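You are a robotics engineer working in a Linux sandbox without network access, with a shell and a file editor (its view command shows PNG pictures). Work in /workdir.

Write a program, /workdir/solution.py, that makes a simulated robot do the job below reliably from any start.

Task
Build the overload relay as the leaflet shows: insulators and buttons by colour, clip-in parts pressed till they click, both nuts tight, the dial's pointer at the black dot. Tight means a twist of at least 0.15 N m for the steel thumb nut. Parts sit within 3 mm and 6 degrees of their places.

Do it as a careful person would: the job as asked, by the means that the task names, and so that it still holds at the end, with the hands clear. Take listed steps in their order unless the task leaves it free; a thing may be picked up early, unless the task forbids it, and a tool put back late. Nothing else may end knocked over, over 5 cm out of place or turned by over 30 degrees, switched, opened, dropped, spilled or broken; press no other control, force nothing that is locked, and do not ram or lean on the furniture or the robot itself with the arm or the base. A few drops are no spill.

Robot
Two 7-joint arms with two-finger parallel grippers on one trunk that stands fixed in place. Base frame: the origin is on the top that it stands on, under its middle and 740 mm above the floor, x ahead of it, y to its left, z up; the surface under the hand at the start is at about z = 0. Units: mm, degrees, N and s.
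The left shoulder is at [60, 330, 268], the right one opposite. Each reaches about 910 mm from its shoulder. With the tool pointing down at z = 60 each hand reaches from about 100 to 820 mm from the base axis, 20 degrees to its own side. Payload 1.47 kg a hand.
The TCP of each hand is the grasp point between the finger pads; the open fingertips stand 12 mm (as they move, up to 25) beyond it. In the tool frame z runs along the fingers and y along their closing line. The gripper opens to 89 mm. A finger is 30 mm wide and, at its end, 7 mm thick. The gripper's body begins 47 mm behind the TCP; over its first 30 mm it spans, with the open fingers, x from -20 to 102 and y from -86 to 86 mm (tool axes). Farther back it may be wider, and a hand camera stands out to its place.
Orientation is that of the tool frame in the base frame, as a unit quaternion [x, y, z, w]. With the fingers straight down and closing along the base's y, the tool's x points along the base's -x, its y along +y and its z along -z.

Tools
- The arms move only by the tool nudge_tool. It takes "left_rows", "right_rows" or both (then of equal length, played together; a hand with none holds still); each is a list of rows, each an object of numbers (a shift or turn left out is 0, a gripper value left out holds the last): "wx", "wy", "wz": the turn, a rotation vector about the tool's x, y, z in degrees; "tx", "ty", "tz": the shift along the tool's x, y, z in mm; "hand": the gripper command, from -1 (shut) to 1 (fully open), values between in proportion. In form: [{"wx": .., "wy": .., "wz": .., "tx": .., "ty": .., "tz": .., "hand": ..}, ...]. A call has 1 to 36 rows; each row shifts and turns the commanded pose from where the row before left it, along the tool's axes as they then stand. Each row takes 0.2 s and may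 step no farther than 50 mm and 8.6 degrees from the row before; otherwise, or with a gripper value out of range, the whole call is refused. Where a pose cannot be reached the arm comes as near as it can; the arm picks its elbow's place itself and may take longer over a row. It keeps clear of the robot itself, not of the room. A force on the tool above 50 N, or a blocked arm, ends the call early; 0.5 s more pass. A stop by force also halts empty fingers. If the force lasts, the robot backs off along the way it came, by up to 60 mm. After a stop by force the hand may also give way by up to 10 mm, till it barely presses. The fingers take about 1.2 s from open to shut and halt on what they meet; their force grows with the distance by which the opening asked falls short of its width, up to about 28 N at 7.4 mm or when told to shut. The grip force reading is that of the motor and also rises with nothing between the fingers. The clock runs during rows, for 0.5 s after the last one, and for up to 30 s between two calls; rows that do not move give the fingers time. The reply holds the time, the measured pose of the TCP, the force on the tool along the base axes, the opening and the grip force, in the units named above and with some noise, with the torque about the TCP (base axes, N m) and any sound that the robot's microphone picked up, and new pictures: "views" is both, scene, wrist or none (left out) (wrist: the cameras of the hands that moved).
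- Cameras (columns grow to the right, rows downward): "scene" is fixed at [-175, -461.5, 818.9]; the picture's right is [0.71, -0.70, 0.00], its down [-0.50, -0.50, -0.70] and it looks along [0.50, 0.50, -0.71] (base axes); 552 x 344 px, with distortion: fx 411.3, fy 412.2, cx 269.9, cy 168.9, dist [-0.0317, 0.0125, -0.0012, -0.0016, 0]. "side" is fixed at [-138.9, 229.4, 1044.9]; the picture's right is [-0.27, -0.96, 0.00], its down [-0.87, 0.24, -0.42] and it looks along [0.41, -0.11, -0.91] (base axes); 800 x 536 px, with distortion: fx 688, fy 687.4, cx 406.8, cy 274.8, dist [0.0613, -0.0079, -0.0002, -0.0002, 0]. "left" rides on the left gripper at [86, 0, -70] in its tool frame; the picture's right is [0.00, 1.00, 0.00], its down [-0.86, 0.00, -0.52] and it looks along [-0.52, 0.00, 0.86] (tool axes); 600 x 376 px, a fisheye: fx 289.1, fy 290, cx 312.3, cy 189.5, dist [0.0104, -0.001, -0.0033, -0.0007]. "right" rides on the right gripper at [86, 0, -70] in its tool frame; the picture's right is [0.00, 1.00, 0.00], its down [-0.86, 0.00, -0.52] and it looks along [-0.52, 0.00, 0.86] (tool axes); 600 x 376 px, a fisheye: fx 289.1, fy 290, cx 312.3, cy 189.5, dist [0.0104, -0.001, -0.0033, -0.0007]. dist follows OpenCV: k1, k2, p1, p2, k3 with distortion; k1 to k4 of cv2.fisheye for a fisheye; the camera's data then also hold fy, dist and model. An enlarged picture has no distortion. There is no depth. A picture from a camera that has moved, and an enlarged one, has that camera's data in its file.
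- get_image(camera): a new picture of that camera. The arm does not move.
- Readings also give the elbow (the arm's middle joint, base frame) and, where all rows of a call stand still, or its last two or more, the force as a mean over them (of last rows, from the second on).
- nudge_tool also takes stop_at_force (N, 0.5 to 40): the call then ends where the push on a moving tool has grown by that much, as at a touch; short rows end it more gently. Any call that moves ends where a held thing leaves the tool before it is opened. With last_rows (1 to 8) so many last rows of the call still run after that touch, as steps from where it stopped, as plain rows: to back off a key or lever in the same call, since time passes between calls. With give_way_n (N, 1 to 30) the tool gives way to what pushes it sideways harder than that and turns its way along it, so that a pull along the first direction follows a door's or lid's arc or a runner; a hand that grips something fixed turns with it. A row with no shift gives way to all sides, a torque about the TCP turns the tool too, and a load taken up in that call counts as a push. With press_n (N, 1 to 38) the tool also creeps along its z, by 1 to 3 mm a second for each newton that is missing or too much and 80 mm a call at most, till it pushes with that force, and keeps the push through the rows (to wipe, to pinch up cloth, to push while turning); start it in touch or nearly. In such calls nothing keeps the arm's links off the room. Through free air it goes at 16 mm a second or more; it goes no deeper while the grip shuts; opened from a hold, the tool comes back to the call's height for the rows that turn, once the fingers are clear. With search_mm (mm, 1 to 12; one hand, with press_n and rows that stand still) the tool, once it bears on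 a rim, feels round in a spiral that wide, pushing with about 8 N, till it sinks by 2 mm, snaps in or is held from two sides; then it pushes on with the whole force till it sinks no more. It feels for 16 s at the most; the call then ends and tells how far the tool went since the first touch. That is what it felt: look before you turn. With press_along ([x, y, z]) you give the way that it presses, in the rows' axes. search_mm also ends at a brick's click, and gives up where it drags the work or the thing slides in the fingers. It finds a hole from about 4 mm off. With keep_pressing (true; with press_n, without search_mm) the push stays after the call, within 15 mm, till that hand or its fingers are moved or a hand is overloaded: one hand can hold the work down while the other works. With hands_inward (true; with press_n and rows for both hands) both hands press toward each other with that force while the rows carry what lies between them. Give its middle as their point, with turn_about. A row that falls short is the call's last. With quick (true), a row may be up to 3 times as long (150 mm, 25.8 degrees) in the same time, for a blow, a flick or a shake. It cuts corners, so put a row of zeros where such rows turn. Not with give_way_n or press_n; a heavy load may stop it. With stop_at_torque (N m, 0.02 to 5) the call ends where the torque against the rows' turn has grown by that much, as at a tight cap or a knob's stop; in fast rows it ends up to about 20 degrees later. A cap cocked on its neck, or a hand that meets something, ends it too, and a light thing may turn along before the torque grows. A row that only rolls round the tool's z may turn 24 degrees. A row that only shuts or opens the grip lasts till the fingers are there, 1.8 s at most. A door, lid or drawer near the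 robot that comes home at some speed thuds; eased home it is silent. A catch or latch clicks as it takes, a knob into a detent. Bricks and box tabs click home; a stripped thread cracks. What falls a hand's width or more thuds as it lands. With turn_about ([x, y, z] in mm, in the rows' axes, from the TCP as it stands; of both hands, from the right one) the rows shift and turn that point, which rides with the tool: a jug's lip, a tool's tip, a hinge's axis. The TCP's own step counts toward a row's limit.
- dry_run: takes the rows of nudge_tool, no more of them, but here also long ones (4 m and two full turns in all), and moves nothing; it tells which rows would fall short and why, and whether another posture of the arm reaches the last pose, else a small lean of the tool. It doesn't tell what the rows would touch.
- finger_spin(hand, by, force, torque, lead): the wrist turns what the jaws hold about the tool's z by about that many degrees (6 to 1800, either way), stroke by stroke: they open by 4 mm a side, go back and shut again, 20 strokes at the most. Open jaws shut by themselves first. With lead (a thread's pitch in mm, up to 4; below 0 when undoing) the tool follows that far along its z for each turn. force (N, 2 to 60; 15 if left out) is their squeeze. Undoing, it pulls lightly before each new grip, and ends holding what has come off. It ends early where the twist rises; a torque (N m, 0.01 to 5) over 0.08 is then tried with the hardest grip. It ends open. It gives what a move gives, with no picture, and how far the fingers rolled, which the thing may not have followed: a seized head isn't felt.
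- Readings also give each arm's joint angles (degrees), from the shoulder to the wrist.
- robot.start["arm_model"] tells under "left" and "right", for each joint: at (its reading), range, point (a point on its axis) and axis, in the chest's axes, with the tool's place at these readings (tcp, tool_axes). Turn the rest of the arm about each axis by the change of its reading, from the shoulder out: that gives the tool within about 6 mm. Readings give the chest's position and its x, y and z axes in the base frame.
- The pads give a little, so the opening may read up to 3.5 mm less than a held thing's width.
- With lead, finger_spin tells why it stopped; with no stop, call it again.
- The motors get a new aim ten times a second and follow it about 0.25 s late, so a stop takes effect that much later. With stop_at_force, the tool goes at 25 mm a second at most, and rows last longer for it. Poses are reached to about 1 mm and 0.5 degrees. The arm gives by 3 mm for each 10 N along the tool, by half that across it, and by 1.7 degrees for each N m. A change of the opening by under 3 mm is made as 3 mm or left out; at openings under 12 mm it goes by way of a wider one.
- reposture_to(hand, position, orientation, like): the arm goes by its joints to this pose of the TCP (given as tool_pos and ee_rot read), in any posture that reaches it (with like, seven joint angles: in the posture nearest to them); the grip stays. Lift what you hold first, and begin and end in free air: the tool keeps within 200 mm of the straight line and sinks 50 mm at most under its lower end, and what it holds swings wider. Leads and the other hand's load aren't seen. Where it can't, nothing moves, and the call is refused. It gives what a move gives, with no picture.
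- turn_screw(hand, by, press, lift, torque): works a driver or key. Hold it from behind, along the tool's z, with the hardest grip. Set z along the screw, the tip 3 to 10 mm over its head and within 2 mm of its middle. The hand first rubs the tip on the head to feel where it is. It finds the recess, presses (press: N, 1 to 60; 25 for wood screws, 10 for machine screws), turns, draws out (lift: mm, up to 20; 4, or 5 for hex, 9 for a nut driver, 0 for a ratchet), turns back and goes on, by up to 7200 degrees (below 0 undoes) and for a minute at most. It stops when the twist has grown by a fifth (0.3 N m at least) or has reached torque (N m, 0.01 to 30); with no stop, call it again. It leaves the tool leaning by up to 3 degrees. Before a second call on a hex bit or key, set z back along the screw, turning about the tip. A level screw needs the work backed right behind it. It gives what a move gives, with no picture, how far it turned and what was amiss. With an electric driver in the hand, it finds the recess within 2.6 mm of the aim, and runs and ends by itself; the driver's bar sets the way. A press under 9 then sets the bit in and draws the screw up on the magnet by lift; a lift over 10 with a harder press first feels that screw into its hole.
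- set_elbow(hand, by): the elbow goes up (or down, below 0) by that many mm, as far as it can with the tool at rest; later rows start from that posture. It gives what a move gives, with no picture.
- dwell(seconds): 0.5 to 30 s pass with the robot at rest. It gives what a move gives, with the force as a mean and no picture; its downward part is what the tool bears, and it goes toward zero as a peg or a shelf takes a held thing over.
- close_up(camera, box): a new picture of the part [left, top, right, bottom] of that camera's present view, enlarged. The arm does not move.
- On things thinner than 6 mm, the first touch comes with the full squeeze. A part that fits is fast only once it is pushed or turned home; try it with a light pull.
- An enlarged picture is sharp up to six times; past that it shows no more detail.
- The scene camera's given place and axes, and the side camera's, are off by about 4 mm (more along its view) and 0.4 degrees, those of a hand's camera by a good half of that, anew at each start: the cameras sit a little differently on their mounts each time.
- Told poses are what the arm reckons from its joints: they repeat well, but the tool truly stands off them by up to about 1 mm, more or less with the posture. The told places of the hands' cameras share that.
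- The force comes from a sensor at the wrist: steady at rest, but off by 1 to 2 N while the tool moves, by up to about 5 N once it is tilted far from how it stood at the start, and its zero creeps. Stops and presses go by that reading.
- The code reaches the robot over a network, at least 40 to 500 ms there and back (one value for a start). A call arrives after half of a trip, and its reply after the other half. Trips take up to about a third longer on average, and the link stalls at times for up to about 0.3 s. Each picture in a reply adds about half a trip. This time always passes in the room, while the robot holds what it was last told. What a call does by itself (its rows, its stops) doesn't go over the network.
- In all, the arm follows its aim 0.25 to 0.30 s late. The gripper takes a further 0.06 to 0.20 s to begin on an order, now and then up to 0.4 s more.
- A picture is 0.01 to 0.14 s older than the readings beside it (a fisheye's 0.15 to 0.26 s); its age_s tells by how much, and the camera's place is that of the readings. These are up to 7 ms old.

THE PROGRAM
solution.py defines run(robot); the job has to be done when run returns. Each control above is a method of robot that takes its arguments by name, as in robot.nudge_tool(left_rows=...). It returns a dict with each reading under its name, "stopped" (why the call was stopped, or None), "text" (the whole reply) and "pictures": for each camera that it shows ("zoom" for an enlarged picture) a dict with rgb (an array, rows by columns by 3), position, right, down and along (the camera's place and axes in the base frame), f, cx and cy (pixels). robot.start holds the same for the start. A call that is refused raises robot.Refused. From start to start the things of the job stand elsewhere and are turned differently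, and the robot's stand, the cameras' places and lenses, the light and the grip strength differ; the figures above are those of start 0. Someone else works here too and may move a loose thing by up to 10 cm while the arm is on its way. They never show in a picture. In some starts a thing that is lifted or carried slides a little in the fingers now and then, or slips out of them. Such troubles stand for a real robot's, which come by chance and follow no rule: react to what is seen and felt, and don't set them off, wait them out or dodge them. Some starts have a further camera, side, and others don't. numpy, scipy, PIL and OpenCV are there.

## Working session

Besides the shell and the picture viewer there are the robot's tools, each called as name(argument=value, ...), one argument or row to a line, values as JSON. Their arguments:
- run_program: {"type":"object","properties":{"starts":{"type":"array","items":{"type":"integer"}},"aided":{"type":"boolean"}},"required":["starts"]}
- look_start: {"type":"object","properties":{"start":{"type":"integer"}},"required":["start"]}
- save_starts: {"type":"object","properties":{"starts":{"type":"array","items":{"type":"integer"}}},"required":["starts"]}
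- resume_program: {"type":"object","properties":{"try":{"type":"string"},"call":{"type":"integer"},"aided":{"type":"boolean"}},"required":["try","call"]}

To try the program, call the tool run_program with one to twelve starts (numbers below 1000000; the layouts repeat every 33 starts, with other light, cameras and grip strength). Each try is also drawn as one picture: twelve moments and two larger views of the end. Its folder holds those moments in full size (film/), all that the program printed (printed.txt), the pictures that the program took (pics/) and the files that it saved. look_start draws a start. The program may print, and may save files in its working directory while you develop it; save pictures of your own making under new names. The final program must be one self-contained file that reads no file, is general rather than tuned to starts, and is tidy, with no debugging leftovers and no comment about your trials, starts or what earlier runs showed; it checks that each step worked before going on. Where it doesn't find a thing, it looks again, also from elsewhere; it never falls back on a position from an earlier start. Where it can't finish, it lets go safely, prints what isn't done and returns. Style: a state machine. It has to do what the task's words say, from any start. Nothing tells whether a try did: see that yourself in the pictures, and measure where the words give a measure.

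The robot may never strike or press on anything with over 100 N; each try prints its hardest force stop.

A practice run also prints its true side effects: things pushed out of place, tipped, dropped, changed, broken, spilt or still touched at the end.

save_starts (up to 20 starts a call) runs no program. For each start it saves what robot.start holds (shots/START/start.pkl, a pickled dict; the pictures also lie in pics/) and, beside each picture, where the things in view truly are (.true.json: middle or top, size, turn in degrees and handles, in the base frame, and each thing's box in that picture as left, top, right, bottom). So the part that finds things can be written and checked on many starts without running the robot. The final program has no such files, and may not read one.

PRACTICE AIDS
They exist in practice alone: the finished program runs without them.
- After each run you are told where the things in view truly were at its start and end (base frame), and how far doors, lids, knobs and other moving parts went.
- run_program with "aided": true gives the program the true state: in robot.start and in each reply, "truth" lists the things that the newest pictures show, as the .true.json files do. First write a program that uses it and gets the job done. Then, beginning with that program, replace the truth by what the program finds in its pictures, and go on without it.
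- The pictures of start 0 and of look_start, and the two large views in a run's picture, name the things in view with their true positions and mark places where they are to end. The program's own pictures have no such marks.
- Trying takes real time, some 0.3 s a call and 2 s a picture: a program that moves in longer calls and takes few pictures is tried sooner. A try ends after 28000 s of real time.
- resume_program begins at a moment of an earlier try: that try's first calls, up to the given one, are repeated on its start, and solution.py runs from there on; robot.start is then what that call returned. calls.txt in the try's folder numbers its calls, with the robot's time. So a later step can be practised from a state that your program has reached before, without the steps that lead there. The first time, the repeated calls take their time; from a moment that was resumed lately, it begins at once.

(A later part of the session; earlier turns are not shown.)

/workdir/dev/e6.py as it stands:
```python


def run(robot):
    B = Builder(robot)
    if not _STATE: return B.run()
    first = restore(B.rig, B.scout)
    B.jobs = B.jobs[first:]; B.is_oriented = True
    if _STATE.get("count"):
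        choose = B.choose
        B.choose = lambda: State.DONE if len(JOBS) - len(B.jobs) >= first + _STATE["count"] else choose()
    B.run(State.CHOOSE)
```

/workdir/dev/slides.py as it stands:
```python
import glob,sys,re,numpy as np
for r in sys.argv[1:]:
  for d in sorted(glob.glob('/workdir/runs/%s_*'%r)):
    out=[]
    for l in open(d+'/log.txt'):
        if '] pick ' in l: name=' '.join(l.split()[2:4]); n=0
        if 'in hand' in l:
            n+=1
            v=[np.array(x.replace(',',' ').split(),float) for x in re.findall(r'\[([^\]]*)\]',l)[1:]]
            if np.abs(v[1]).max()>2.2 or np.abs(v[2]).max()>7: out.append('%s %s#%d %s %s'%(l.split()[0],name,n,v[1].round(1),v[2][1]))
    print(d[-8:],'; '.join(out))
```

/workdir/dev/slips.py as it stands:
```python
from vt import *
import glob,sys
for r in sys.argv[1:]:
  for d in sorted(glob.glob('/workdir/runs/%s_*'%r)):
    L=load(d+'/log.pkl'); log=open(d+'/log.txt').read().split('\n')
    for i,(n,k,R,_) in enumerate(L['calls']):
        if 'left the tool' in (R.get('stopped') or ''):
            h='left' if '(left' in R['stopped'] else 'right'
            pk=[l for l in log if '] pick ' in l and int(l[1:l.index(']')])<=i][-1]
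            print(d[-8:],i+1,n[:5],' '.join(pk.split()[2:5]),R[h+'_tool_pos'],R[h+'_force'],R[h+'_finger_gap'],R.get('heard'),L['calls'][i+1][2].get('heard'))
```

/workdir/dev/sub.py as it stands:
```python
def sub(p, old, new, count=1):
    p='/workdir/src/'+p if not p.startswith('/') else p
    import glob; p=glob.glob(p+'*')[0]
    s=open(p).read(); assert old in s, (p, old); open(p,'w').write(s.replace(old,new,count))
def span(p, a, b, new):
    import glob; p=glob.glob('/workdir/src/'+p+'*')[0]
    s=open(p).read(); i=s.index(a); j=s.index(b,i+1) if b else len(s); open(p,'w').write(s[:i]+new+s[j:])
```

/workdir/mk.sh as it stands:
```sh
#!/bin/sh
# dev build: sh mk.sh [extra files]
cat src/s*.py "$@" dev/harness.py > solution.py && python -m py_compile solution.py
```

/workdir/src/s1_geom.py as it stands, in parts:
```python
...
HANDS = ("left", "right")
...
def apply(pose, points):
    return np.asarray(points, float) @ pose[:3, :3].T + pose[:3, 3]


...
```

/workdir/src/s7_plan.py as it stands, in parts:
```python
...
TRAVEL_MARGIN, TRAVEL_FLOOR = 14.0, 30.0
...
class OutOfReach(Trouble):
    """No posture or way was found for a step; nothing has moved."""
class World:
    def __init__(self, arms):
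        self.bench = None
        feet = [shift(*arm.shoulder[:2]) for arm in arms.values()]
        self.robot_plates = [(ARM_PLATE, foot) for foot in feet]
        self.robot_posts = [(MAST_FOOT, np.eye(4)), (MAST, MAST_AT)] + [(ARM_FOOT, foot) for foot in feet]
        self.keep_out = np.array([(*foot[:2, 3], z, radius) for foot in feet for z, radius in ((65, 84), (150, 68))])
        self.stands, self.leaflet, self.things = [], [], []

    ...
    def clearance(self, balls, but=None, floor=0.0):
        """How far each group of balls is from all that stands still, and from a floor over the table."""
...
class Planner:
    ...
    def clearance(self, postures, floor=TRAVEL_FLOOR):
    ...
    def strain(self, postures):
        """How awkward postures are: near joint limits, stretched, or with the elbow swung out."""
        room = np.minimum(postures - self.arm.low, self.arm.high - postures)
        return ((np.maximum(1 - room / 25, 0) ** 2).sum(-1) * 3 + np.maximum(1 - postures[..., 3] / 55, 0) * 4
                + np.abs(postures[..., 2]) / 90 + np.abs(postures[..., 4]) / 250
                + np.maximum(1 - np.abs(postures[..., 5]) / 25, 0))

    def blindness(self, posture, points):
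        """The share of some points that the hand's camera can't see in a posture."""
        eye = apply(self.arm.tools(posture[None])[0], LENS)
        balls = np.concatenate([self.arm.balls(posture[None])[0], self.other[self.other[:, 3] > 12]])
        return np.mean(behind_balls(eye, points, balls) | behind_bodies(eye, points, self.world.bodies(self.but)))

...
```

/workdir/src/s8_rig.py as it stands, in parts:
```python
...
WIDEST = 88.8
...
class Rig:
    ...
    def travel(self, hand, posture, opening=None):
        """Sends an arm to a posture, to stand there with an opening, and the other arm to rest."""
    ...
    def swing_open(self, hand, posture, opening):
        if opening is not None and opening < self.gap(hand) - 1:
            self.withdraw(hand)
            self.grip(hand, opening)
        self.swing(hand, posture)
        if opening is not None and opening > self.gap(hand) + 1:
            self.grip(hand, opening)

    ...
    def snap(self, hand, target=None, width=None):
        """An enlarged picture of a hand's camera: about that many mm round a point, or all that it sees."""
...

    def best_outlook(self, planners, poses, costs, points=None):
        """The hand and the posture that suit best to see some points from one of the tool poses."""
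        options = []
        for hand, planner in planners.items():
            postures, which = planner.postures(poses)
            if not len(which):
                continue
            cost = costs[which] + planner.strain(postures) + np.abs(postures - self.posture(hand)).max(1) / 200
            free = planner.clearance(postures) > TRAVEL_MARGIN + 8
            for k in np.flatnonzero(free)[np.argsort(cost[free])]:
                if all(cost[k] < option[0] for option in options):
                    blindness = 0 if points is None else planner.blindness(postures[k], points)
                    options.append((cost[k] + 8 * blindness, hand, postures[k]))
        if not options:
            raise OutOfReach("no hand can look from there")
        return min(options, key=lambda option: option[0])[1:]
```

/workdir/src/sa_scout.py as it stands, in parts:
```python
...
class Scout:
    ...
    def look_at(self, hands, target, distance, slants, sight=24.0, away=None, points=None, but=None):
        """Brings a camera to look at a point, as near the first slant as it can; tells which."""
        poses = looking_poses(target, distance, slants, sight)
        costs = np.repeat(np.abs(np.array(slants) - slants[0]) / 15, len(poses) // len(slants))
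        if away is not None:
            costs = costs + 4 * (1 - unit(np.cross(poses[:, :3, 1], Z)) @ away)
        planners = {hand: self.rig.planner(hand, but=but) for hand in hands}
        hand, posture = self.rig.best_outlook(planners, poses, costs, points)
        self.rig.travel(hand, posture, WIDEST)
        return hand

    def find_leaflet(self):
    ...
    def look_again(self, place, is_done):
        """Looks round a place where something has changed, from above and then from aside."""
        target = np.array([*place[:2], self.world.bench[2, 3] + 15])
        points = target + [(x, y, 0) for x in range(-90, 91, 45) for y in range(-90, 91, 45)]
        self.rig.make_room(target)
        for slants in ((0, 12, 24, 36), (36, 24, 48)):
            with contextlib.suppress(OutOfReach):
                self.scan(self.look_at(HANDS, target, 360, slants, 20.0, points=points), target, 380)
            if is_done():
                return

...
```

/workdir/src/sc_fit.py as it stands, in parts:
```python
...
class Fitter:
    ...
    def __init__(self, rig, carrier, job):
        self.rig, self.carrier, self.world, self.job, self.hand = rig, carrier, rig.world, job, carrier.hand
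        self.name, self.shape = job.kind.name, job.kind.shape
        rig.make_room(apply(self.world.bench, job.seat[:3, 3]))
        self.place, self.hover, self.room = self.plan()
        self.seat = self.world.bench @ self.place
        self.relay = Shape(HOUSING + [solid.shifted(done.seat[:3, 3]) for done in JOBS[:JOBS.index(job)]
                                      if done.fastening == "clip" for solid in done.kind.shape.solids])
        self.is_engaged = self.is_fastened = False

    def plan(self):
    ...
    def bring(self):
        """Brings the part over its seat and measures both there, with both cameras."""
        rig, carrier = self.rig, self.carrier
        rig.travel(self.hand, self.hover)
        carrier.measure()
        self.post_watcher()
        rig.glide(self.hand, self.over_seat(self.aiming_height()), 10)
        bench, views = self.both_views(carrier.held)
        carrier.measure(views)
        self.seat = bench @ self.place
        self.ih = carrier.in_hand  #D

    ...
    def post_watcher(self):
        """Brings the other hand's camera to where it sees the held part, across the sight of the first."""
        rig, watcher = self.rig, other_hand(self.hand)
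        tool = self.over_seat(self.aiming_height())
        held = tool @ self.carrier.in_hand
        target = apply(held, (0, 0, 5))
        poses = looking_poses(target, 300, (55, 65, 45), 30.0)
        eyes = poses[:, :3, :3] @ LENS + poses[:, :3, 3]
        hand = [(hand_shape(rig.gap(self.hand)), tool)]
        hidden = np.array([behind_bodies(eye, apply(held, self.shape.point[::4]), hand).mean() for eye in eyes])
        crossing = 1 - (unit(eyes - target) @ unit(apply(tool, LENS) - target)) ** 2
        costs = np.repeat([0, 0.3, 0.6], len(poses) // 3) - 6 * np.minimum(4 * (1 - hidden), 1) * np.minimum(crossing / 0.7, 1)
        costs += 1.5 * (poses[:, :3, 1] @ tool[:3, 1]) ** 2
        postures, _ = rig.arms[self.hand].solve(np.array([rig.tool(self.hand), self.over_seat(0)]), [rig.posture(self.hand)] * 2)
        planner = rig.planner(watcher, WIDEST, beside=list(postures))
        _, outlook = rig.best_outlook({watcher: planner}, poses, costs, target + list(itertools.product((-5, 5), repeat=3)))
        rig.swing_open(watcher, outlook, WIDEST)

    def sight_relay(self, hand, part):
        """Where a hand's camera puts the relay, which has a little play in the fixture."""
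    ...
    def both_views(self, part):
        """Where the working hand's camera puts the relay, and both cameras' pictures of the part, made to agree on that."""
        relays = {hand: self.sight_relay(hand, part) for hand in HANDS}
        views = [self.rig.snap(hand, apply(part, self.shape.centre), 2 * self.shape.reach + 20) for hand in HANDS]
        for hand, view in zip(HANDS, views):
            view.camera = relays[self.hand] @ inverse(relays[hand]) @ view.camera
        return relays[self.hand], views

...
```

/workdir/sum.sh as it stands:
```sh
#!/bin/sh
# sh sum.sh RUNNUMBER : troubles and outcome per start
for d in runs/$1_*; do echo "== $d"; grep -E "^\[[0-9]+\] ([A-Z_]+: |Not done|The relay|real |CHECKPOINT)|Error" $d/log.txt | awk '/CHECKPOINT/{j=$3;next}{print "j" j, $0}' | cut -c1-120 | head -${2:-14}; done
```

```bash
cd /workdir && PYTHONPATH=dev python - <<'E'
from sub import *
span('s8','    def best_outlook(',None,'''    def outlooks(self, planners, poses, costs, points):
        """Gives hands and postures that see some points from one of the tool poses, the best first."""
        options = set()
        for hand, planner in planners.items():
            postures, which = planner.postures(poses)
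            if len(which):
                totals = costs[which] + planner.strain(postures) + np.abs(postures - self.posture(hand)).max(1) / 200
                free = planner.clearance(postures) > TRAVEL_MARGIN + 8
                options |= {(cost, False, hand, tuple(posture)) for cost, posture in zip(totals[free], postures[free])}
        while options:
            cost, is_rated, hand, posture = best = min(options)
            options.remove(best)
            if is_rated:
                yield hand, np.array(posture)
                options = {option for option in options if option[2] != hand or abs(option[3][0] - posture[0]) > 12}
            else:
                options.add((cost + 8 * planners[hand].blindness(np.array(posture), points), True, hand, posture))

    def look_from(self, planners, poses, costs, points, send):
        """Sends a hand to the best outlook to which there is a way; tells which hand."""
        for hand, posture in itertools.islice(self.outlooks(planners, poses, costs, np.array(points)), 4):
            with contextlib.suppress(OutOfReach):
                send(hand, posture, WIDEST)
                return hand
        raise OutOfReach("no hand can look from there")


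''')
sub('sa','''        hand, posture = self.rig.best_outlook(planners, poses, costs, points)
        self.rig.travel(hand, posture, WIDEST)
        return hand
''','''        return self.rig.look_from(planners, poses, costs, [target + 80 * Z] if points is None else points, self.rig.travel)
''')
sub('sc','''        _, outlook = rig.best_outlook({watcher: planner}, poses, costs, target + list(itertools.product((-5, 5), repeat=3)))
        rig.swing_open(watcher, outlook, WIDEST)
''','''        points = target + list(itertools.product((-5, 5), repeat=3))
        self.cameras.append(rig.look_from({watcher: planner}, poses, costs, points, rig.swing_open))
''')
sub('sc','''        self.post_watcher()
''','''        with contextlib.suppress(OutOfReach):
            self.post_watcher()
''')
sub('sc','''        self.is_engaged = self.is_fastened = False
''','''        self.cameras = [self.hand]
        self.is_engaged = self.is_fastened = False
''')
sub('sc','''        relays = {hand: self.sight_relay(hand, part) for hand in HANDS}
        views = [self.rig.snap(hand, apply(part, self.shape.centre), 2 * self.shape.reach + 20) for hand in HANDS]
        for hand, view in zip(HANDS, views):''','''        relays = {hand: self.sight_relay(hand, part) for hand in self.cameras}
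        views = [self.rig.snap(hand, apply(part, self.shape.centre), 2 * self.shape.reach + 20) for hand in self.cameras]
        for hand, view in zip(self.cameras, views):''')
sub('s7','((65, 84), (150, 68))','((65, 84), (150, 68), (258, 83))')
E
grep -n "points" src/sa_scout.py | head; sh mk.sh dev/e6.py
```

```text
36:    def look_at(self, hands, target, distance, slants, sight=24.0, away=None, points=None, but=None):
43:        return self.rig.look_from(planners, poses, costs, [target + 80 * Z] if points is None else points, self.rig.travel)
86:        points = apply(self.world.bench, grid)
88:        likely[behind_bodies(apply(self.world.bench, 1e4 * Z), points, self.world.leaflet)] = 0
94:                tile, target = tiles[best], points[::3][best]
96:                    hand = self.look_at(HANDS, target, 420, slants, 20.0, points=points[tile & (unseen > 0)])
98:                    hidden = view.hidden(points, self.world.bodies())
99:                    unseen[view.inside(view.project(points), 15) & ~hidden] = 0
107:        points = target + [(x, y, 0) for x in range(-90, 91, 45) for y in range(-90, 91, 45)]
111:                self.scan(self.look_at(HANDS, target, 360, slants, 20.0, points=points), target, 380)
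```

run_program(
  starts=[117,118,119,120,121,122,123,124,125,126,130,131],
)

```text
start 117: the program ran to its end; ended at 905 s after 570 calls; force stops 0; side effects: none; picture: runs/029_start117/film.png
truly, at the start (base frame, mm): red insulator middle [252.0, -293.0, 14.0], turned -103.0 degrees; yellow insulator middle [341.0, -292.0, 6.0], turned -88.0 degrees; blue insulator middle [351.0, -168.0, 6.0], turned -1.0 degrees; red phase barrier middle [343.0, 262.0, 19.0], turned -83.0 degrees; red phase barrier middle [348.0, 218.0, 19.0], turned -83.0 degrees; white trip bar middle [218.0, 115.0, -2.0], turned 105.0 degrees; grey relay cover middle [388.0, -502.0, 14.0], turned 107.0 degrees; bimetal heater middle [395.0, 59.0, 3.0], turned 27.0 degrees; copper pin middle [277.0, -212.0, 29.0], turned -83.0 degrees; bimetal heater middle [134.0, -60.0, 3.0], turned -45.0 degrees; copper pin middle [282.0, -256.0, 29.0], turned -83.0 degrees; bimetal heater middle [143.0, 80.0, 3.0], turned -149.0 degrees; copper pin middle [287.0, -300.0, 29.0], turned -83.0 degrees; grey contact block middle [156.0, -146.0, 6.0], turned 63.0 degrees; steel thumb nut middle [190.0, -354.0, 1.0], turned -65.0 degrees; steel thumb nut middle [284.0, -400.0, 1.0], turned 160.0 degrees
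truly, at the end (base frame, mm): red insulator middle [252.0, -293.0, 14.0], turned -103.0 degrees; yellow insulator middle [341.0, -292.0, 6.0], turned -88.0 degrees; blue insulator middle [351.0, -168.0, 6.0], turned -1.0 degrees; red phase barrier middle [288.0, -39.0, 26.0], turned 97.0 degrees; red phase barrier middle [293.0, -78.0, 26.0], turned -83.0 degrees; white trip bar middle [291.0, -58.0, 48.0], turned 97.0 degrees; grey relay cover middle [388.0, -502.0, 14.0], turned 107.0 degrees; bimetal heater middle [286.0, -18.0, 31.0], turned -84.0 degrees; copper pin middle [277.0, -212.0, 29.0], turned -83.0 degrees; bimetal heater middle [291.0, -58.0, 31.0], turned -83.0 degrees; copper pin middle [282.0, -256.0, 29.0], turned -83.0 degrees; bimetal heater middle [295.0, -98.0, 31.0], turned -84.0 degrees; copper pin middle [287.0, -300.0, 29.0], turned -83.0 degrees; grey contact block middle [257.0, 119.0, 6.0], turned 150.0 degrees; steel thumb nut middle [190.0, -354.0, 1.0], turned -65.0 degrees; steel thumb nut middle [284.0, -400.0, 1.0], turned 160.0 degrees
Not done: contact block, copper pin, copper pin, copper pin,

start 118: the program ran to its end; ended at 1994 s after 1046 calls; force stops 0; side effects: none; picture: runs/029_start118/film.png
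truly, at the start (base frame, mm): red insulator middle [252.0, -167.0, 18.0], turned -102.0 degrees; yellow insulator middle [131.0, -126.0, 10.0], turned -178.0 degrees; blue insulator middle [212.0, -69.0, 10.0], turned -108.0 degrees; red phase barrier middle [396.0, 311.0, 23.0], turned -89.0 degrees; red phase barrier middle [397.0, 267.0, 23.0], turned -89.0 degrees; white trip bar middle [462.0, -35.0, 2.0], turned -94.0 degrees; grey relay cover middle [422.0, -211.0, 18.0], turned -119.0 degrees; bimetal heater middle [201.0, 132.0, 7.0], turned -33.0 degrees; copper pin middle [284.0, -154.0, 33.0], turned -89.0 degrees; bimetal heater middle [153.0, 75.0, 7.0], turned 84.0 degrees; copper pin middle [285.0, -198.0, 33.0], turned -89.0 degrees; bimetal heater middle [180.0, 19.0, 7.0], turned 155.0 degrees; copper pin middle [286.0, -242.0, 33.0], turned -89.0 degrees; grey contact block middle [313.0, 194.0, 10.0], turned -15.0 degrees; steel thumb nut middle [249.0, -325.0, 5.0], turned 121.0 degrees; steel thumb nut middle [308.0, -340.0, 5.0], turned 56.0 degrees
truly, at the end (base frame, mm): red insulator middle [276.0, 37.0, 46.0], turned -44.0 degrees; yellow insulator middle [276.0, -3.0, 46.0], turned 80.0 degrees; blue insulator middle [276.0, -43.0, 46.0], turned -121.0 degrees; red phase barrier middle [313.0, 17.0, 30.0], turned -89.0 degrees; red phase barrier middle [313.0, -23.0, 30.0], turned -89.0 degrees; white trip bar middle [312.0, -2.0, 53.0], turned 90.0 degrees; grey relay cover middle [331.0, -2.0, 54.0], turned -89.0 degrees; bimetal heater middle [313.0, -42.0, 36.0], turned 91.0 degrees; copper pin middle [276.0, 37.0, 41.0], turned 18.0 degrees; bimetal heater middle [312.0, 38.0, 36.0], turned 91.0 degrees; copper pin middle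 [276.0, -3.0, 41.0], turned 18.0 degrees; bimetal heater middle [313.0, -2.0, 36.0], turned 91.0 degrees; copper pin middle [277.0, -43.0, 41.0], turned 17.0 degrees; grey contact block middle [353.0, -4.0, 43.0], turned -89.0 degrees; steel thumb nut middle [353.0, 53.0, 70.0], turned 40.0 degrees; steel thumb nut middle [354.0, -57.0, 70.0], turned 136.0 degrees
The relay is built.

start 119: the program ran to its end; ended at 2109 s after 1182 calls; force stops 0; side effects: none; picture: runs/029_start119/film.png
truly, at the start (base frame, mm): red insulator middle [71.0, -158.0, 10.0], turned 73.0 degrees; yellow insulator middle [35.0, -201.0, 10.0], turned -75.0 degrees; blue insulator middle [211.0, -123.0, 4.0], turned 160.0 degrees; red phase barrier middle [349.0, 274.0, 23.0], turned -84.0 degrees; red phase barrier middle [354.0, 230.0, 23.0], turned -84.0 degrees; white trip bar middle [159.0, -156.0, 2.0], turned -168.0 degrees; grey relay cover middle [378.0, -234.0, 17.0], turned -98.0 degrees; bimetal heater middle [123.0, -50.0, 7.0], turned 151.0 degrees; copper pin middle [277.0, -199.0, 33.0], turned -84.0 degrees; bimetal heater middle [103.0, 72.0, 7.0], turned -95.0 degrees; copper pin middle [281.0, -243.0, 33.0], turned -84.0 degrees; bimetal heater middle [71.0, 244.0, 7.0], turned -142.0 degrees; copper pin middle [286.0, -286.0, 33.0], turned -84.0 degrees; grey contact block middle [255.0, 131.0, 10.0], turned 19.0 degrees; steel thumb nut middle [308.0, -412.0, 4.0], turned -81.0 degrees; steel thumb nut middle [164.0, -459.0, 4.0], turned 19.0 degrees
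truly, at the end (base frame, mm): red insulator middle [252.0, -10.0, 45.0], turned -44.0 degrees; yellow insulator middle [256.0, -49.0, 45.0], turned 83.0 degrees; blue insulator middle [260.0, -89.0, 45.0], turned -49.0 degrees; red phase barrier middle [291.0, -26.0, 30.0], turned -84.0 degrees; red phase barrier middle [294.0, -66.0, 30.0], turned 96.0 degrees; white trip bar middle [292.0, -45.0, 52.0], turned 96.0 degrees; grey relay cover middle [311.0, -44.0, 53.0], turned -84.0 degrees; bimetal heater middle [292.0, -46.0, 35.0], turned -84.0 degrees; copper pin middle [252.0, -10.0, 40.0], turned 125.0 degrees; bimetal heater middle [297.0, -86.0, 35.0], turned 96.0 degrees; copper pin middle [256.0, -50.0, 40.0], turned 126.0 degrees; bimetal heater middle [288.0, -6.0, 35.0], turned -84.0 degrees; copper pin middle [260.0, -89.0, 40.0], turned 141.0 degrees; grey contact block middle [333.0, -44.0, 42.0], turned -84.0 degrees; steel thumb nut middle [338.0, -96.0, 69.0], turned 151.0 degrees; steel thumb nut middle [327.0, 13.0, 69.0], turned -45.0 degrees
The relay is built.

start 120: the program ran to its end; ended at 1992 s after 1126 calls; force stops 0; side effects: none; picture: runs/029_start120/film.png
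truly, at the start (base frame, mm): red insulator middle [135.0, -51.0, 6.0], turned 64.0 degrees; yellow insulator middle [95.0, -163.0, 6.0], turned 97.0 degrees; blue insulator middle [168.0, -8.0, 6.0], turned -50.0 degrees; red phase barrier middle [411.0, 380.0, 19.0], turned -94.0 degrees; red phase barrier middle [408.0, 336.0, 19.0], turned -94.0 degrees; white trip bar middle [529.0, 302.0, -2.0], turned -173.0 degrees; grey relay cover middle [365.0, -119.0, 14.0], turned -170.0 degrees; bimetal heater middle [413.0, 211.0, 3.0], turned 5.0 degrees; copper pin middle [256.0, -73.0, 29.0], turned -94.0 degrees; bimetal heater middle [201.0, 83.0, 3.0], turned 56.0 degrees; copper pin middle [253.0, -117.0, 29.0], turned -94.0 degrees; bimetal heater middle [266.0, 293.0, 3.0], turned 48.0 degrees; copper pin middle [249.0, -161.0, 29.0], turned -94.0 degrees; grey contact block middle [497.0, 493.0, 6.0], turned -88.0 degrees; steel thumb nut middle [32.0, -235.0, 0.0], turned 30.0 degrees; steel thumb nut middle [257.0, -294.0, 0.0], turned 129.0 degrees
truly, at the end (base frame, mm): red insulator middle [266.0, 118.0, 41.0], turned 120.0 degrees; yellow insulator middle [263.0, 79.0, 41.0], turned -175.0 degrees; blue insulator middle [259.0, 39.0, 41.0], turned -84.0 degrees; red phase barrier middle [301.0, 95.0, 26.0], turned 86.0 degrees; red phase barrier middle [297.0, 56.0, 26.0], turned -95.0 degrees; white trip bar middle [299.0, 75.0, 48.0], turned 85.0 degrees; grey relay cover middle [317.0, 73.0, 50.0], turned -94.0 degrees; bimetal heater middle [302.0, 116.0, 31.0], turned -94.0 degrees; copper pin middle [266.0, 118.0, 36.0], turned 129.0 degrees; bimetal heater middle [296.0, 36.0, 31.0], turned -94.0 degrees; copper pin middle [263.0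, 78.0, 36.0], turned 145.0 degrees; bimetal heater middle [299.0, 76.0, 31.0], turned 86.0 degrees; copper pin middle [259.0, 39.0, 36.0], turned 131.0 degrees; grey contact block middle [339.0, 71.0, 39.0], turned -94.0 degrees; steel thumb nut middle [344.0, 127.0, 65.0], turned 168.0 degrees; steel thumb nut middle [335.0, 18.0, 65.0], turned 10.0 degrees
The relay is built.

start 121: the program ran to its end; ended at 1812 s after 1106 calls; force stops 0; side effects: none; picture: runs/029_start121/film.png
truly, at the start (base frame, mm): red insulator middle [142.0, -65.0, 12.0], turned -37.0 degrees; yellow insulator middle [55.0, -144.0, 12.0], turned 20.0 degrees; blue insulator middle [133.0, -110.0, 12.0], turned 118.0 degrees; red phase barrier middle [343.0, 402.0, 25.0], turned -88.0 degrees; red phase barrier middle [344.0, 358.0, 25.0], turned -88.0 degrees; white trip bar middle [483.0, 370.0, 4.0], turned 162.0 degrees; grey relay cover middle [342.0, -105.0, 19.0], turned -91.0 degrees; bimetal heater middle [51.0, 188.0, 9.0], turned -48.0 degrees; copper pin middle [236.0, -64.0, 35.0], turned -88.0 degrees; bimetal heater middle [95.0, 59.0, 9.0], turned 15.0 degrees; copper pin middle [237.0, -108.0, 35.0], turned -88.0 degrees; bimetal heater middle [366.0, 228.0, 9.0], turned 138.0 degrees; copper pin middle [238.0, -152.0, 35.0], turned -88.0 degrees; grey contact block middle [416.0, 49.0, 12.0], turned -108.0 degrees; steel thumb nut middle [216.0, -216.0, 6.0], turned 86.0 degrees; steel thumb nut middle [264.0, -272.0, 6.0], turned 21.0 degrees
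truly, at the end (base frame, mm): red insulator middle [225.0, 127.0, 47.0], turned -22.0 degrees; yellow insulator middle [226.0, 88.0, 47.0], turned 34.0 degrees; blue insulator middle [227.0, 48.0, 47.0], turned -29.0 degrees; red phase barrier middle [262.0, 109.0, 32.0], turned 92.0 degrees; red phase barrier middle [263.0, 68.0, 32.0], turned 92.0 degrees; white trip bar middle [263.0, 88.0, 54.0], turned -88.0 degrees; grey relay cover middle [281.0, 88.0, 55.0], turned -88.0 degrees; bimetal heater middle [261.0, 128.0, 37.0], turned -88.0 degrees; copper pin middle [225.0, 127.0, 42.0], turned 77.0 degrees; bimetal heater middle [262.0, 88.0, 37.0], turned 92.0 degrees; copper pin middle [226.0, 87.0, 42.0], turned 136.0 degrees; bimetal heater middle [263.0, 48.0, 37.0], turned -88.0 degrees; copper pin middle [227.0, 47.0, 42.0], turned -150.0 degrees; grey contact block middle [303.0, 88.0, 44.0], turned -88.0 degrees; steel thumb nut middle [304.0, 35.0, 71.0], turned -47.0 degrees; steel thumb nut middle [301.0, 144.0, 71.0], turned -137.0 degrees
The relay is built.

start 122: the program ran to its end; ended at 1773 s after 1183 calls; force stops 0; side effects: none; picture: runs/029_start122/film.png
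truly, at the start (base frame, mm): red insulator middle [440.0, -312.0, 10.0], turned 39.0 degrees; yellow insulator middle [331.0, -406.0, 10.0], turned 108.0 degrees; blue insulator middle [454.0, -145.0, 10.0], turned 10.0 degrees; red phase barrier middle [129.0, 157.0, 23.0], turned -49.0 degrees; red phase barrier middle [157.0, 124.0, 23.0], turned -49.0 degrees; white trip bar middle [-64.0, -68.0, 2.0], turned -45.0 degrees; grey relay cover middle [491.0, -252.0, 17.0], turned -50.0 degrees; bimetal heater middle [416.0, -75.0, 7.0], turned 146.0 degrees; copper pin middle [338.0, -273.0, 33.0], turned -49.0 degrees; bimetal heater middle [156.0, 29.0, 7.0], turned 106.0 degrees; copper pin middle [367.0, -306.0, 33.0], turned -49.0 degrees; bimetal heater middle [68.0, 54.0, 7.0], turned -58.0 degrees; copper pin middle [396.0, -340.0, 33.0], turned -49.0 degrees; grey contact block middle [85.0, -139.0, 10.0], turned 175.0 degrees; steel thumb nut middle [455.0, -356.0, 4.0], turned -48.0 degrees; steel thumb nut middle [364.0, -510.0, 4.0], turned 42.0 degrees
truly, at the end (base frame, mm): red insulator middle [210.0, -131.0, 45.0], turned -24.0 degrees; yellow insulator middle [236.0, -162.0, 45.0], turned 77.0 degrees; blue insulator middle [262.0, -192.0, 45.0], turned -112.0 degrees; red phase barrier middle [252.0, -123.0, 30.0], turned 130.0 degrees; red phase barrier middle [278.0, -153.0, 30.0], turned 130.0 degrees; white trip bar middle [264.0, -139.0, 52.0], turned 130.0 degrees; grey relay cover middle [278.0, -126.0, 53.0], turned -50.0 degrees; bimetal heater middle [238.0, -107.0, 35.0], turned 130.0 degrees; copper pin middle [210.0, -131.0, 40.0], turned -35.0 degrees; bimetal heater middle [290.0, -168.0, 35.0], turned 130.0 degrees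; copper pin middle [236.0, -162.0, 40.0], turned 27.0 degrees; bimetal heater middle [264.0, -138.0, 35.0], turned 130.0 degrees; copper pin middle [262.0, -192.0, 40.0], turned 85.0 degrees; grey contact block middle [296.0, -113.0, 42.0], turned -50.0 degrees; steel thumb nut middle [259.0, -70.0, 69.0], turned 107.0 degrees; steel thumb nut middle [331.0, -154.0, 69.0], turned -130.0 degrees
The relay is built.

start 123: the program ran to its end; ended at 1077 s after 732 calls; force stops 0; side effects: none; picture: runs/029_start123/film.png
truly, at the start (base frame, mm): red insulator middle [191.0, -246.0, 3.0], turned 81.0 degrees; yellow insulator middle [420.0, -362.0, 8.0], turned 169.0 degrees; blue insulator middle [169.0, -257.0, 8.0], turned 27.0 degrees; red phase barrier middle [420.0, 226.0, 21.0], turned -94.0 degrees; red phase barrier middle [417.0, 182.0, 21.0], turned -94.0 degrees; white trip bar middle [254.0, 67.0, 0.0], turned -1.0 degrees; grey relay cover middle [137.0, -61.0, 16.0], turned 120.0 degrees; bimetal heater middle [372.0, 74.0, 5.0], turned -65.0 degrees; copper pin middle [265.0, -227.0, 31.0], turned -94.0 degrees; bimetal heater middle [424.0, -25.0, 5.0], turned 146.0 degrees; copper pin middle [262.0, -271.0, 31.0], turned -94.0 degrees; bimetal heater middle [310.0, 268.0, 5.0], turned -16.0 degrees; copper pin middle [259.0, -315.0, 31.0], turned -94.0 degrees; grey contact block middle [167.0, 195.0, 8.0], turned 169.0 degrees; steel thumb nut middle [163.0, -373.0, 3.0], turned -170.0 degrees; steel thumb nut middle [239.0, -517.0, 3.0], turned 14.0 degrees
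truly, at the end (base frame, mm): red insulator middle [191.0, -246.0, 3.0], turned 81.0 degrees; yellow insulator middle [420.0, -362.0, 8.0], turned 169.0 degrees; blue insulator middle [169.0, -257.0, 8.0], turned 27.0 degrees; red phase barrier middle [311.0, -58.0, 28.0], turned -94.0 degrees; red phase barrier middle [307.0, -99.0, 28.0], turned -94.0 degrees; white trip bar middle [309.0, -78.0, 51.0], turned 86.0 degrees; grey relay cover middle [137.0, -61.0, 16.0], turned 120.0 degrees; bimetal heater middle [306.0, -119.0, 34.0], turned 86.0 degrees; copper pin middle [275.0, -36.0, 39.0], turned -18.0 degrees; bimetal heater middle [311.0, -39.0, 34.0], turned -94.0 degrees; copper pin middle [272.0, -76.0, 39.0], turned -5.0 degrees; bimetal heater middle [309.0, -79.0, 34.0], turned 86.0 degrees; copper pin middle [269.0, -116.0, 39.0], turned 58.0 degrees; grey contact block middle [349.0, -84.0, 41.0], turned -94.0 degrees; steel thumb nut middle [163.0, -373.0, 3.0], turned -170.0 degrees; steel thumb nut middle [239.0, -517.0, 3.0], turned 14.0 degrees
Not done: red insulator, yellow insulator, blue insulator, c

start 124: the program ran to its end; ended at 1883 s after 1139 calls; force stops 0; side effects: none; picture: runs/029_start124/film.png
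truly, at the start (base frame, mm): red insulator middle [99.0, -97.0, 11.0], turned 81.0 degrees; yellow insulator middle [99.0, -224.0, 11.0], turned 151.0 degrees; blue insulator middle [158.0, -198.0, 11.0], turned 117.0 degrees; red phase barrier middle [434.0, 295.0, 24.0], turned -96.0 degrees; red phase barrier middle [429.0, 251.0, 24.0], turned -96.0 degrees; white trip bar middle [158.0, 90.0, 3.0], turned -147.0 degrees; grey relay cover middle [342.0, -261.0, 18.0], turned 82.0 degrees; bimetal heater middle [534.0, 156.0, 8.0], turned -115.0 degrees; copper pin middle [263.0, -152.0, 34.0], turned -96.0 degrees; bimetal heater middle [234.0, 185.0, 8.0], turned -155.0 degrees; copper pin middle [258.0, -196.0, 34.0], turned -96.0 degrees; bimetal heater middle [582.0, 296.0, 8.0], turned 115.0 degrees; copper pin middle [253.0, -240.0, 34.0], turned -96.0 degrees; grey contact block middle [391.0, 130.0, 11.0], turned -118.0 degrees; steel thumb nut middle [217.0, -356.0, 5.0], turned -100.0 degrees; steel thumb nut middle [313.0, -371.0, 5.0], turned 41.0 degrees
truly, at the end (base frame, mm): red insulator middle [279.0, 38.0, 46.0], turned 80.0 degrees; yellow insulator middle [274.0, -1.0, 46.0], turned 67.0 degrees; blue insulator middle [270.0, -42.0, 46.0], turned -87.0 degrees; red phase barrier middle [313.0, 14.0, 31.0], turned -96.0 degrees; red phase barrier middle [309.0, -26.0, 31.0], turned -96.0 degrees; white trip bar middle [311.0, -5.0, 53.0], turned -97.0 degrees; grey relay cover middle [329.0, -9.0, 54.0], turned -96.0 degrees; bimetal heater middle [315.0, 34.0, 36.0], turned -97.0 degrees; copper pin middle [279.0, 38.0, 41.0], turned -71.0 degrees; bimetal heater middle [311.0, -6.0, 36.0], turned -96.0 degrees; copper pin middle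 [274.0, -2.0, 41.0], turned -96.0 degrees; bimetal heater middle [306.0, -46.0, 36.0], turned -96.0 degrees; copper pin middle [270.0, -41.0, 41.0], turned 50.0 degrees; grey contact block middle [351.0, -12.0, 44.0], turned -96.0 degrees; steel thumb nut middle [345.0, -65.0, 70.0], turned 170.0 degrees; steel thumb nut middle [357.0, 44.0, 70.0], turned -172.0 degrees
The relay is built.

start 125: the program ran to its end; ended at 2445 s after 1284 calls; force stops 0; side effects: none; picture: runs/029_start125/film.png
truly, at the start (base frame, mm): red insulator middle [201.0, -99.0, 8.0], turned 144.0 degrees; yellow insulator middle [117.0, -191.0, 8.0], turned -161.0 degrees; blue insulator middle [204.0, -54.0, 8.0], turned -50.0 degrees; red phase barrier middle [399.0, 305.0, 21.0], turned -90.0 degrees; red phase barrier middle [399.0, 261.0, 21.0], turned -90.0 degrees; white trip bar middle [91.0, 226.0, 0.0], turned 150.0 degrees; grey relay cover middle [384.0, -211.0, 16.0], turned -99.0 degrees; bimetal heater middle [287.0, 172.0, 5.0], turned -80.0 degrees; copper pin middle [276.0, -158.0, 31.0], turned -90.0 degrees; bimetal heater middle [404.0, 85.0, 5.0], turned -16.0 degrees; copper pin middle [276.0, -202.0, 31.0], turned -90.0 degrees; bimetal heater middle [324.0, 372.0, 5.0], turned -87.0 degrees; copper pin middle [276.0, -246.0, 31.0], turned -90.0 degrees; grey contact block middle [158.0, 15.0, 8.0], turned 156.0 degrees; steel thumb nut middle [138.0, -267.0, 2.0], turned -145.0 degrees; steel thumb nut middle [281.0, -367.0, 2.0], turned 2.0 degrees
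truly, at the end (base frame, mm): red insulator middle [273.0, 34.0, 43.0], turned -169.0 degrees; yellow insulator middle [273.0, -6.0, 43.0], turned 109.0 degrees; blue insulator middle [272.0, -47.0, 43.0], turned 26.0 degrees; red phase barrier middle [309.0, 13.0, 28.0], turned 90.0 degrees; red phase barrier middle [308.0, -27.0, 28.0], turned 90.0 degrees; white trip bar middle [309.0, -7.0, 50.0], turned -91.0 degrees; grey relay cover middle [327.0, -8.0, 51.0], turned -90.0 degrees; bimetal heater middle [309.0, -7.0, 33.0], turned 90.0 degrees; copper pin middle [273.0, 34.0, 38.0], turned -45.0 degrees; bimetal heater middle [309.0, 33.0, 33.0], turned 89.0 degrees; copper pin middle [273.0, -6.0, 38.0], turned 165.0 degrees; bimetal heater middle [309.0, -47.0, 33.0], turned -90.0 degrees; copper pin middle [272.0, -46.0, 38.0], turned 44.0 degrees; grey contact block middle [349.0, -9.0, 41.0], turned -90.0 degrees; steel thumb nut middle [350.0, 48.0, 67.0], turned 160.0 degrees; steel thumb nut middle [349.0, -62.0, 67.0], turned -175.0 degrees
The relay is built.

start 126: the program ran to its end; ended at 1836 s after 1082 calls; force stops 0; side effects: none; picture: runs/029_start126/film.png
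truly, at the start (base frame, mm): red insulator middle [246.0, -149.0, 14.0], turned -21.0 degrees; yellow insulator middle [147.0, -153.0, 6.0], turned -63.0 degrees; blue insulator middle [114.0, 13.0, 6.0], turned -114.0 degrees; red phase barrier middle [349.0, 358.0, 19.0], turned -84.0 degrees; red phase barrier middle [354.0, 315.0, 19.0], turned -84.0 degrees; white trip bar middle [488.0, 377.0, -2.0], turned -102.0 degrees; grey relay cover middle [453.0, -167.0, 14.0], turned 98.0 degrees; bimetal heater middle [362.0, 263.0, 3.0], turned 54.0 degrees; copper pin middle [281.0, -115.0, 29.0], turned -84.0 degrees; bimetal heater middle [270.0, 208.0, 3.0], turned -8.0 degrees; copper pin middle [286.0, -159.0, 29.0], turned -84.0 degrees; bimetal heater middle [416.0, 197.0, 3.0], turned 168.0 degrees; copper pin middle [291.0, -203.0, 29.0], turned -84.0 degrees; grey contact block middle [215.0, 301.0, 6.0], turned -131.0 degrees; steel thumb nut middle [364.0, -264.0, 0.0], turned 93.0 degrees; steel thumb nut middle [420.0, -295.0, 0.0], turned -146.0 degrees
truly, at the end (base frame, mm): red insulator middle [255.0, 74.0, 41.0], turned -71.0 degrees; yellow insulator middle [259.0, 35.0, 41.0], turned 110.0 degrees; blue insulator middle [263.0, -5.0, 41.0], turned -73.0 degrees; red phase barrier middle [293.0, 58.0, 26.0], turned -84.0 degrees; red phase barrier middle [298.0, 18.0, 26.0], turned -84.0 degrees; white trip bar middle [295.0, 39.0, 48.0], turned -84.0 degrees; grey relay cover middle [314.0, 41.0, 50.0], turned -83.0 degrees; bimetal heater middle [291.0, 78.0, 31.0], turned -84.0 degrees; copper pin middle [255.0, 74.0, 36.0], turned 168.0 degrees; bimetal heater middle [295.0, 38.0, 31.0], turned 96.0 degrees; copper pin middle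 [259.0, 35.0, 36.0], turned -147.0 degrees; bimetal heater middle [300.0, -1.0, 31.0], turned -84.0 degrees; copper pin middle [263.0, -5.0, 36.0], turned -52.0 degrees; grey contact block middle [336.0, 41.0, 39.0], turned -84.0 degrees; steel thumb nut middle [330.0, 97.0, 65.0], turned -166.0 degrees; steel thumb nut middle [342.0, -12.0, 65.0], turned -75.0 degrees
The relay is built.

start 130: the program ran to its end; ended at 1645 s after 1108 calls; force stops 0; side effects: none; picture: runs/029_start130/film.png
truly, at the start (base frame, mm): red insulator middle [123.0, -35.0, 9.0], turned 80.0 degrees; yellow insulator middle [165.0, -207.0, 9.0], turned 39.0 degrees; blue insulator middle [84.0, -18.0, 9.0], turned -80.0 degrees; red phase barrier middle [362.0, 355.0, 22.0], turned -86.0 degrees; red phase barrier middle [365.0, 311.0, 22.0], turned -86.0 degrees; white trip bar middle [178.0, 272.0, 1.0], turned 86.0 degrees; grey relay cover middle [367.0, -137.0, 16.0], turned -91.0 degrees; bimetal heater middle [318.0, 373.0, 6.0], turned 145.0 degrees; copper pin middle [275.0, -116.0, 32.0], turned -86.0 degrees; bimetal heater middle [95.0, 110.0, 6.0], turned -98.0 degrees; copper pin middle [278.0, -160.0, 32.0], turned -86.0 degrees; bimetal heater middle [425.0, 306.0, 6.0], turned 145.0 degrees; copper pin middle [281.0, -204.0, 32.0], turned -86.0 degrees; grey contact block middle [160.0, 45.0, 9.0], turned -7.0 degrees; steel thumb nut middle [166.0, -343.0, 3.0], turned 10.0 degrees; steel thumb nut middle [245.0, -411.0, 3.0], turned -55.0 degrees
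truly, at the end (base frame, mm): red insulator middle [256.0, 74.0, 44.0], turned 25.0 degrees; yellow insulator middle [259.0, 34.0, 44.0], turned -61.0 degrees; blue insulator middle [262.0, -6.0, 44.0], turned 155.0 degrees; red phase barrier middle [295.0, 56.0, 29.0], turned 94.0 degrees; red phase barrier middle [298.0, 17.0, 29.0], turned 94.0 degrees; white trip bar middle [296.0, 38.0, 51.0], turned -86.0 degrees; grey relay cover middle [315.0, 37.0, 52.0], turned -86.0 degrees; bimetal heater middle [296.0, 37.0, 34.0], turned 93.0 degrees; copper pin middle [257.0, 74.0, 39.0], turned 156.0 degrees; bimetal heater middle [293.0, 77.0, 34.0], turned -86.0 degrees; copper pin middle [260.0, 34.0, 39.0], turned 155.0 degrees; bimetal heater middle [299.0, -3.0, 34.0], turned 94.0 degrees; copper pin middle [262.0, -6.0, 39.0], turned 154.0 degrees; grey contact block middle [336.0, 38.0, 41.0], turned -86.0 degrees; steel thumb nut middle [166.0, -343.0, 3.0], turned 10.0 degrees; steel thumb nut middle [245.0, -411.0, 3.0], turned -55.0 degrees
Not done: cover, thumb nut, thumb nut, red button, blue butt

start 131: the program ran to its end; ended at 2143 s after 1224 calls; force stops 0; side effects: none; picture: runs/029_start131/film.png
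truly, at the start (base frame, mm): red insulator middle [384.0, -200.0, 3.0], turned 90.0 degrees; yellow insulator middle [170.0, -311.0, 3.0], turned 149.0 degrees; blue insulator middle [305.0, -222.0, 3.0], turned 17.0 degrees; red phase barrier middle [342.0, 294.0, 16.0], turned -90.0 degrees; red phase barrier middle [343.0, 250.0, 16.0], turned -90.0 degrees; white trip bar middle [337.0, 148.0, -5.0], turned 62.0 degrees; grey relay cover middle [145.0, -499.0, 10.0], turned -173.0 degrees; bimetal heater middle [116.0, 168.0, 0.0], turned -149.0 degrees; copper pin middle [226.0, -170.0, 26.0], turned -90.0 degrees; bimetal heater middle [135.0, 233.0, 0.0], turned -135.0 degrees; copper pin middle [226.0, -214.0, 26.0], turned -90.0 degrees; bimetal heater middle [388.0, 323.0, 0.0], turned -101.0 degrees; copper pin middle [226.0, -258.0, 26.0], turned -90.0 degrees; grey contact block middle [172.0, 357.0, 3.0], turned -41.0 degrees; steel thumb nut middle [125.0, -215.0, -3.0], turned 147.0 degrees; steel thumb nut middle [239.0, -401.0, -3.0], turned -101.0 degrees
truly, at the end (base frame, mm): red insulator middle [219.0, 22.0, 38.0], turned 60.0 degrees; yellow insulator middle [219.0, -18.0, 38.0], turned 72.0 degrees; blue insulator middle [220.0, -58.0, 38.0], turned 141.0 degrees; red phase barrier middle [256.0, 2.0, 23.0], turned -90.0 degrees; red phase barrier middle [257.0, -38.0, 23.0], turned 90.0 degrees; white trip bar middle [256.0, -18.0, 45.0], turned -89.0 degrees; grey relay cover middle [275.0, -19.0, 46.0], turned -90.0 degrees; bimetal heater middle [256.0, -58.0, 28.0], turned 90.0 degrees; copper pin middle [219.0, 22.0, 33.0], turned 62.0 degrees; bimetal heater middle [256.0, 22.0, 28.0], turned -90.0 degrees; copper pin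 middle [219.0, -18.0, 33.0], turned 61.0 degrees; bimetal heater middle [256.0, -18.0, 28.0], turned 91.0 degrees; copper pin middle [220.0, -58.0, 33.0], turned 45.0 degrees; grey contact block middle [296.0, -20.0, 35.0], turned -90.0 degrees; steel thumb nut middle [297.0, -73.0, 62.0], turned 63.0 degrees; steel thumb nut middle [296.0, 37.0, 62.0], turned 91.0 degrees
The relay is built.
```

```bash
cd /workdir; sh sum.sh 029 7 | grep -v "real\|The relay"; cd dev; python slips.py 029
```

```text
== runs/029_start117
j6 [379] PICK: the left hand was stopped on its way
j6 [569] Not done: contact block, copper pin, copper pin, copper pin, red insulator, yellow insulator, blue insulator, c
== runs/029_start118
== runs/029_start119
== runs/029_start120
j15 [853] PICK: the thumb nut is not where it was
== runs/029_start121
j5 [333] PICK: the left hand was stopped on its way
== runs/029_start122
== runs/029_start123
j2 [182] PICK: the heater is not where it was
j10 [670] PICK: no hand can take the red insulator
j10 [683] PICK: no hand can take the red insulator
j10 [688] PICK: no hand can take the red insulator
j10 [692] PICK: no hand can take the red insulator
j10 [697] PICK: no hand can take the red insulator
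j10 [701] PICK: no hand can take the red insulator
== runs/029_start124
j2 [139] PICK: the heater is not where it was
== runs/029_start125
j2 [163] PICK: the heater is not where it was
j9 [636] AIM: the left arm was stopped on its way
j13 [868] AIM: the left arm was stopped on its way
j13 [887] PICK: the cover is not where it was
== runs/029_start126
== runs/029_start130
j3 [215] PICK: the heater is not where it was
j13 [766] INSERT: the cover slipped from the fingers
j13 [882] SEARCH: no cover is to be seen
j13 [998] SEARCH: no cover is to be seen
j13 [1100] SEARCH: no cover is to be seen
j13 [1101] Not done: cover, thumb nut, thumb nut, red button, blue button, dial
== runs/029_start131
j6 [403] PICK: the contact block is not where it was
start117 379 nudge contact block left [150.8, -145.4, 84.5] [0.1, 0.6, 0.1] 41.1 None None
start121 333 nudge trip bar left [482.2, 370.0, 90.4] [0.1, -0.1, -0.4] 0.0 None None
start125 636 repos copper pin left [279.9, -85.9, 146.0] [0.8, 0.8, 0.2] 0.0 thud None
start125 868 repos cover left 26 [348.3, -94.0, 154.6] [1.8, 1.0, 1.1] 0.0 None None
start130 766 nudge cover left 26 [299.3, 37.2, 96.1] [-0.7, 0.3, 1.4] 0.0 None None
```

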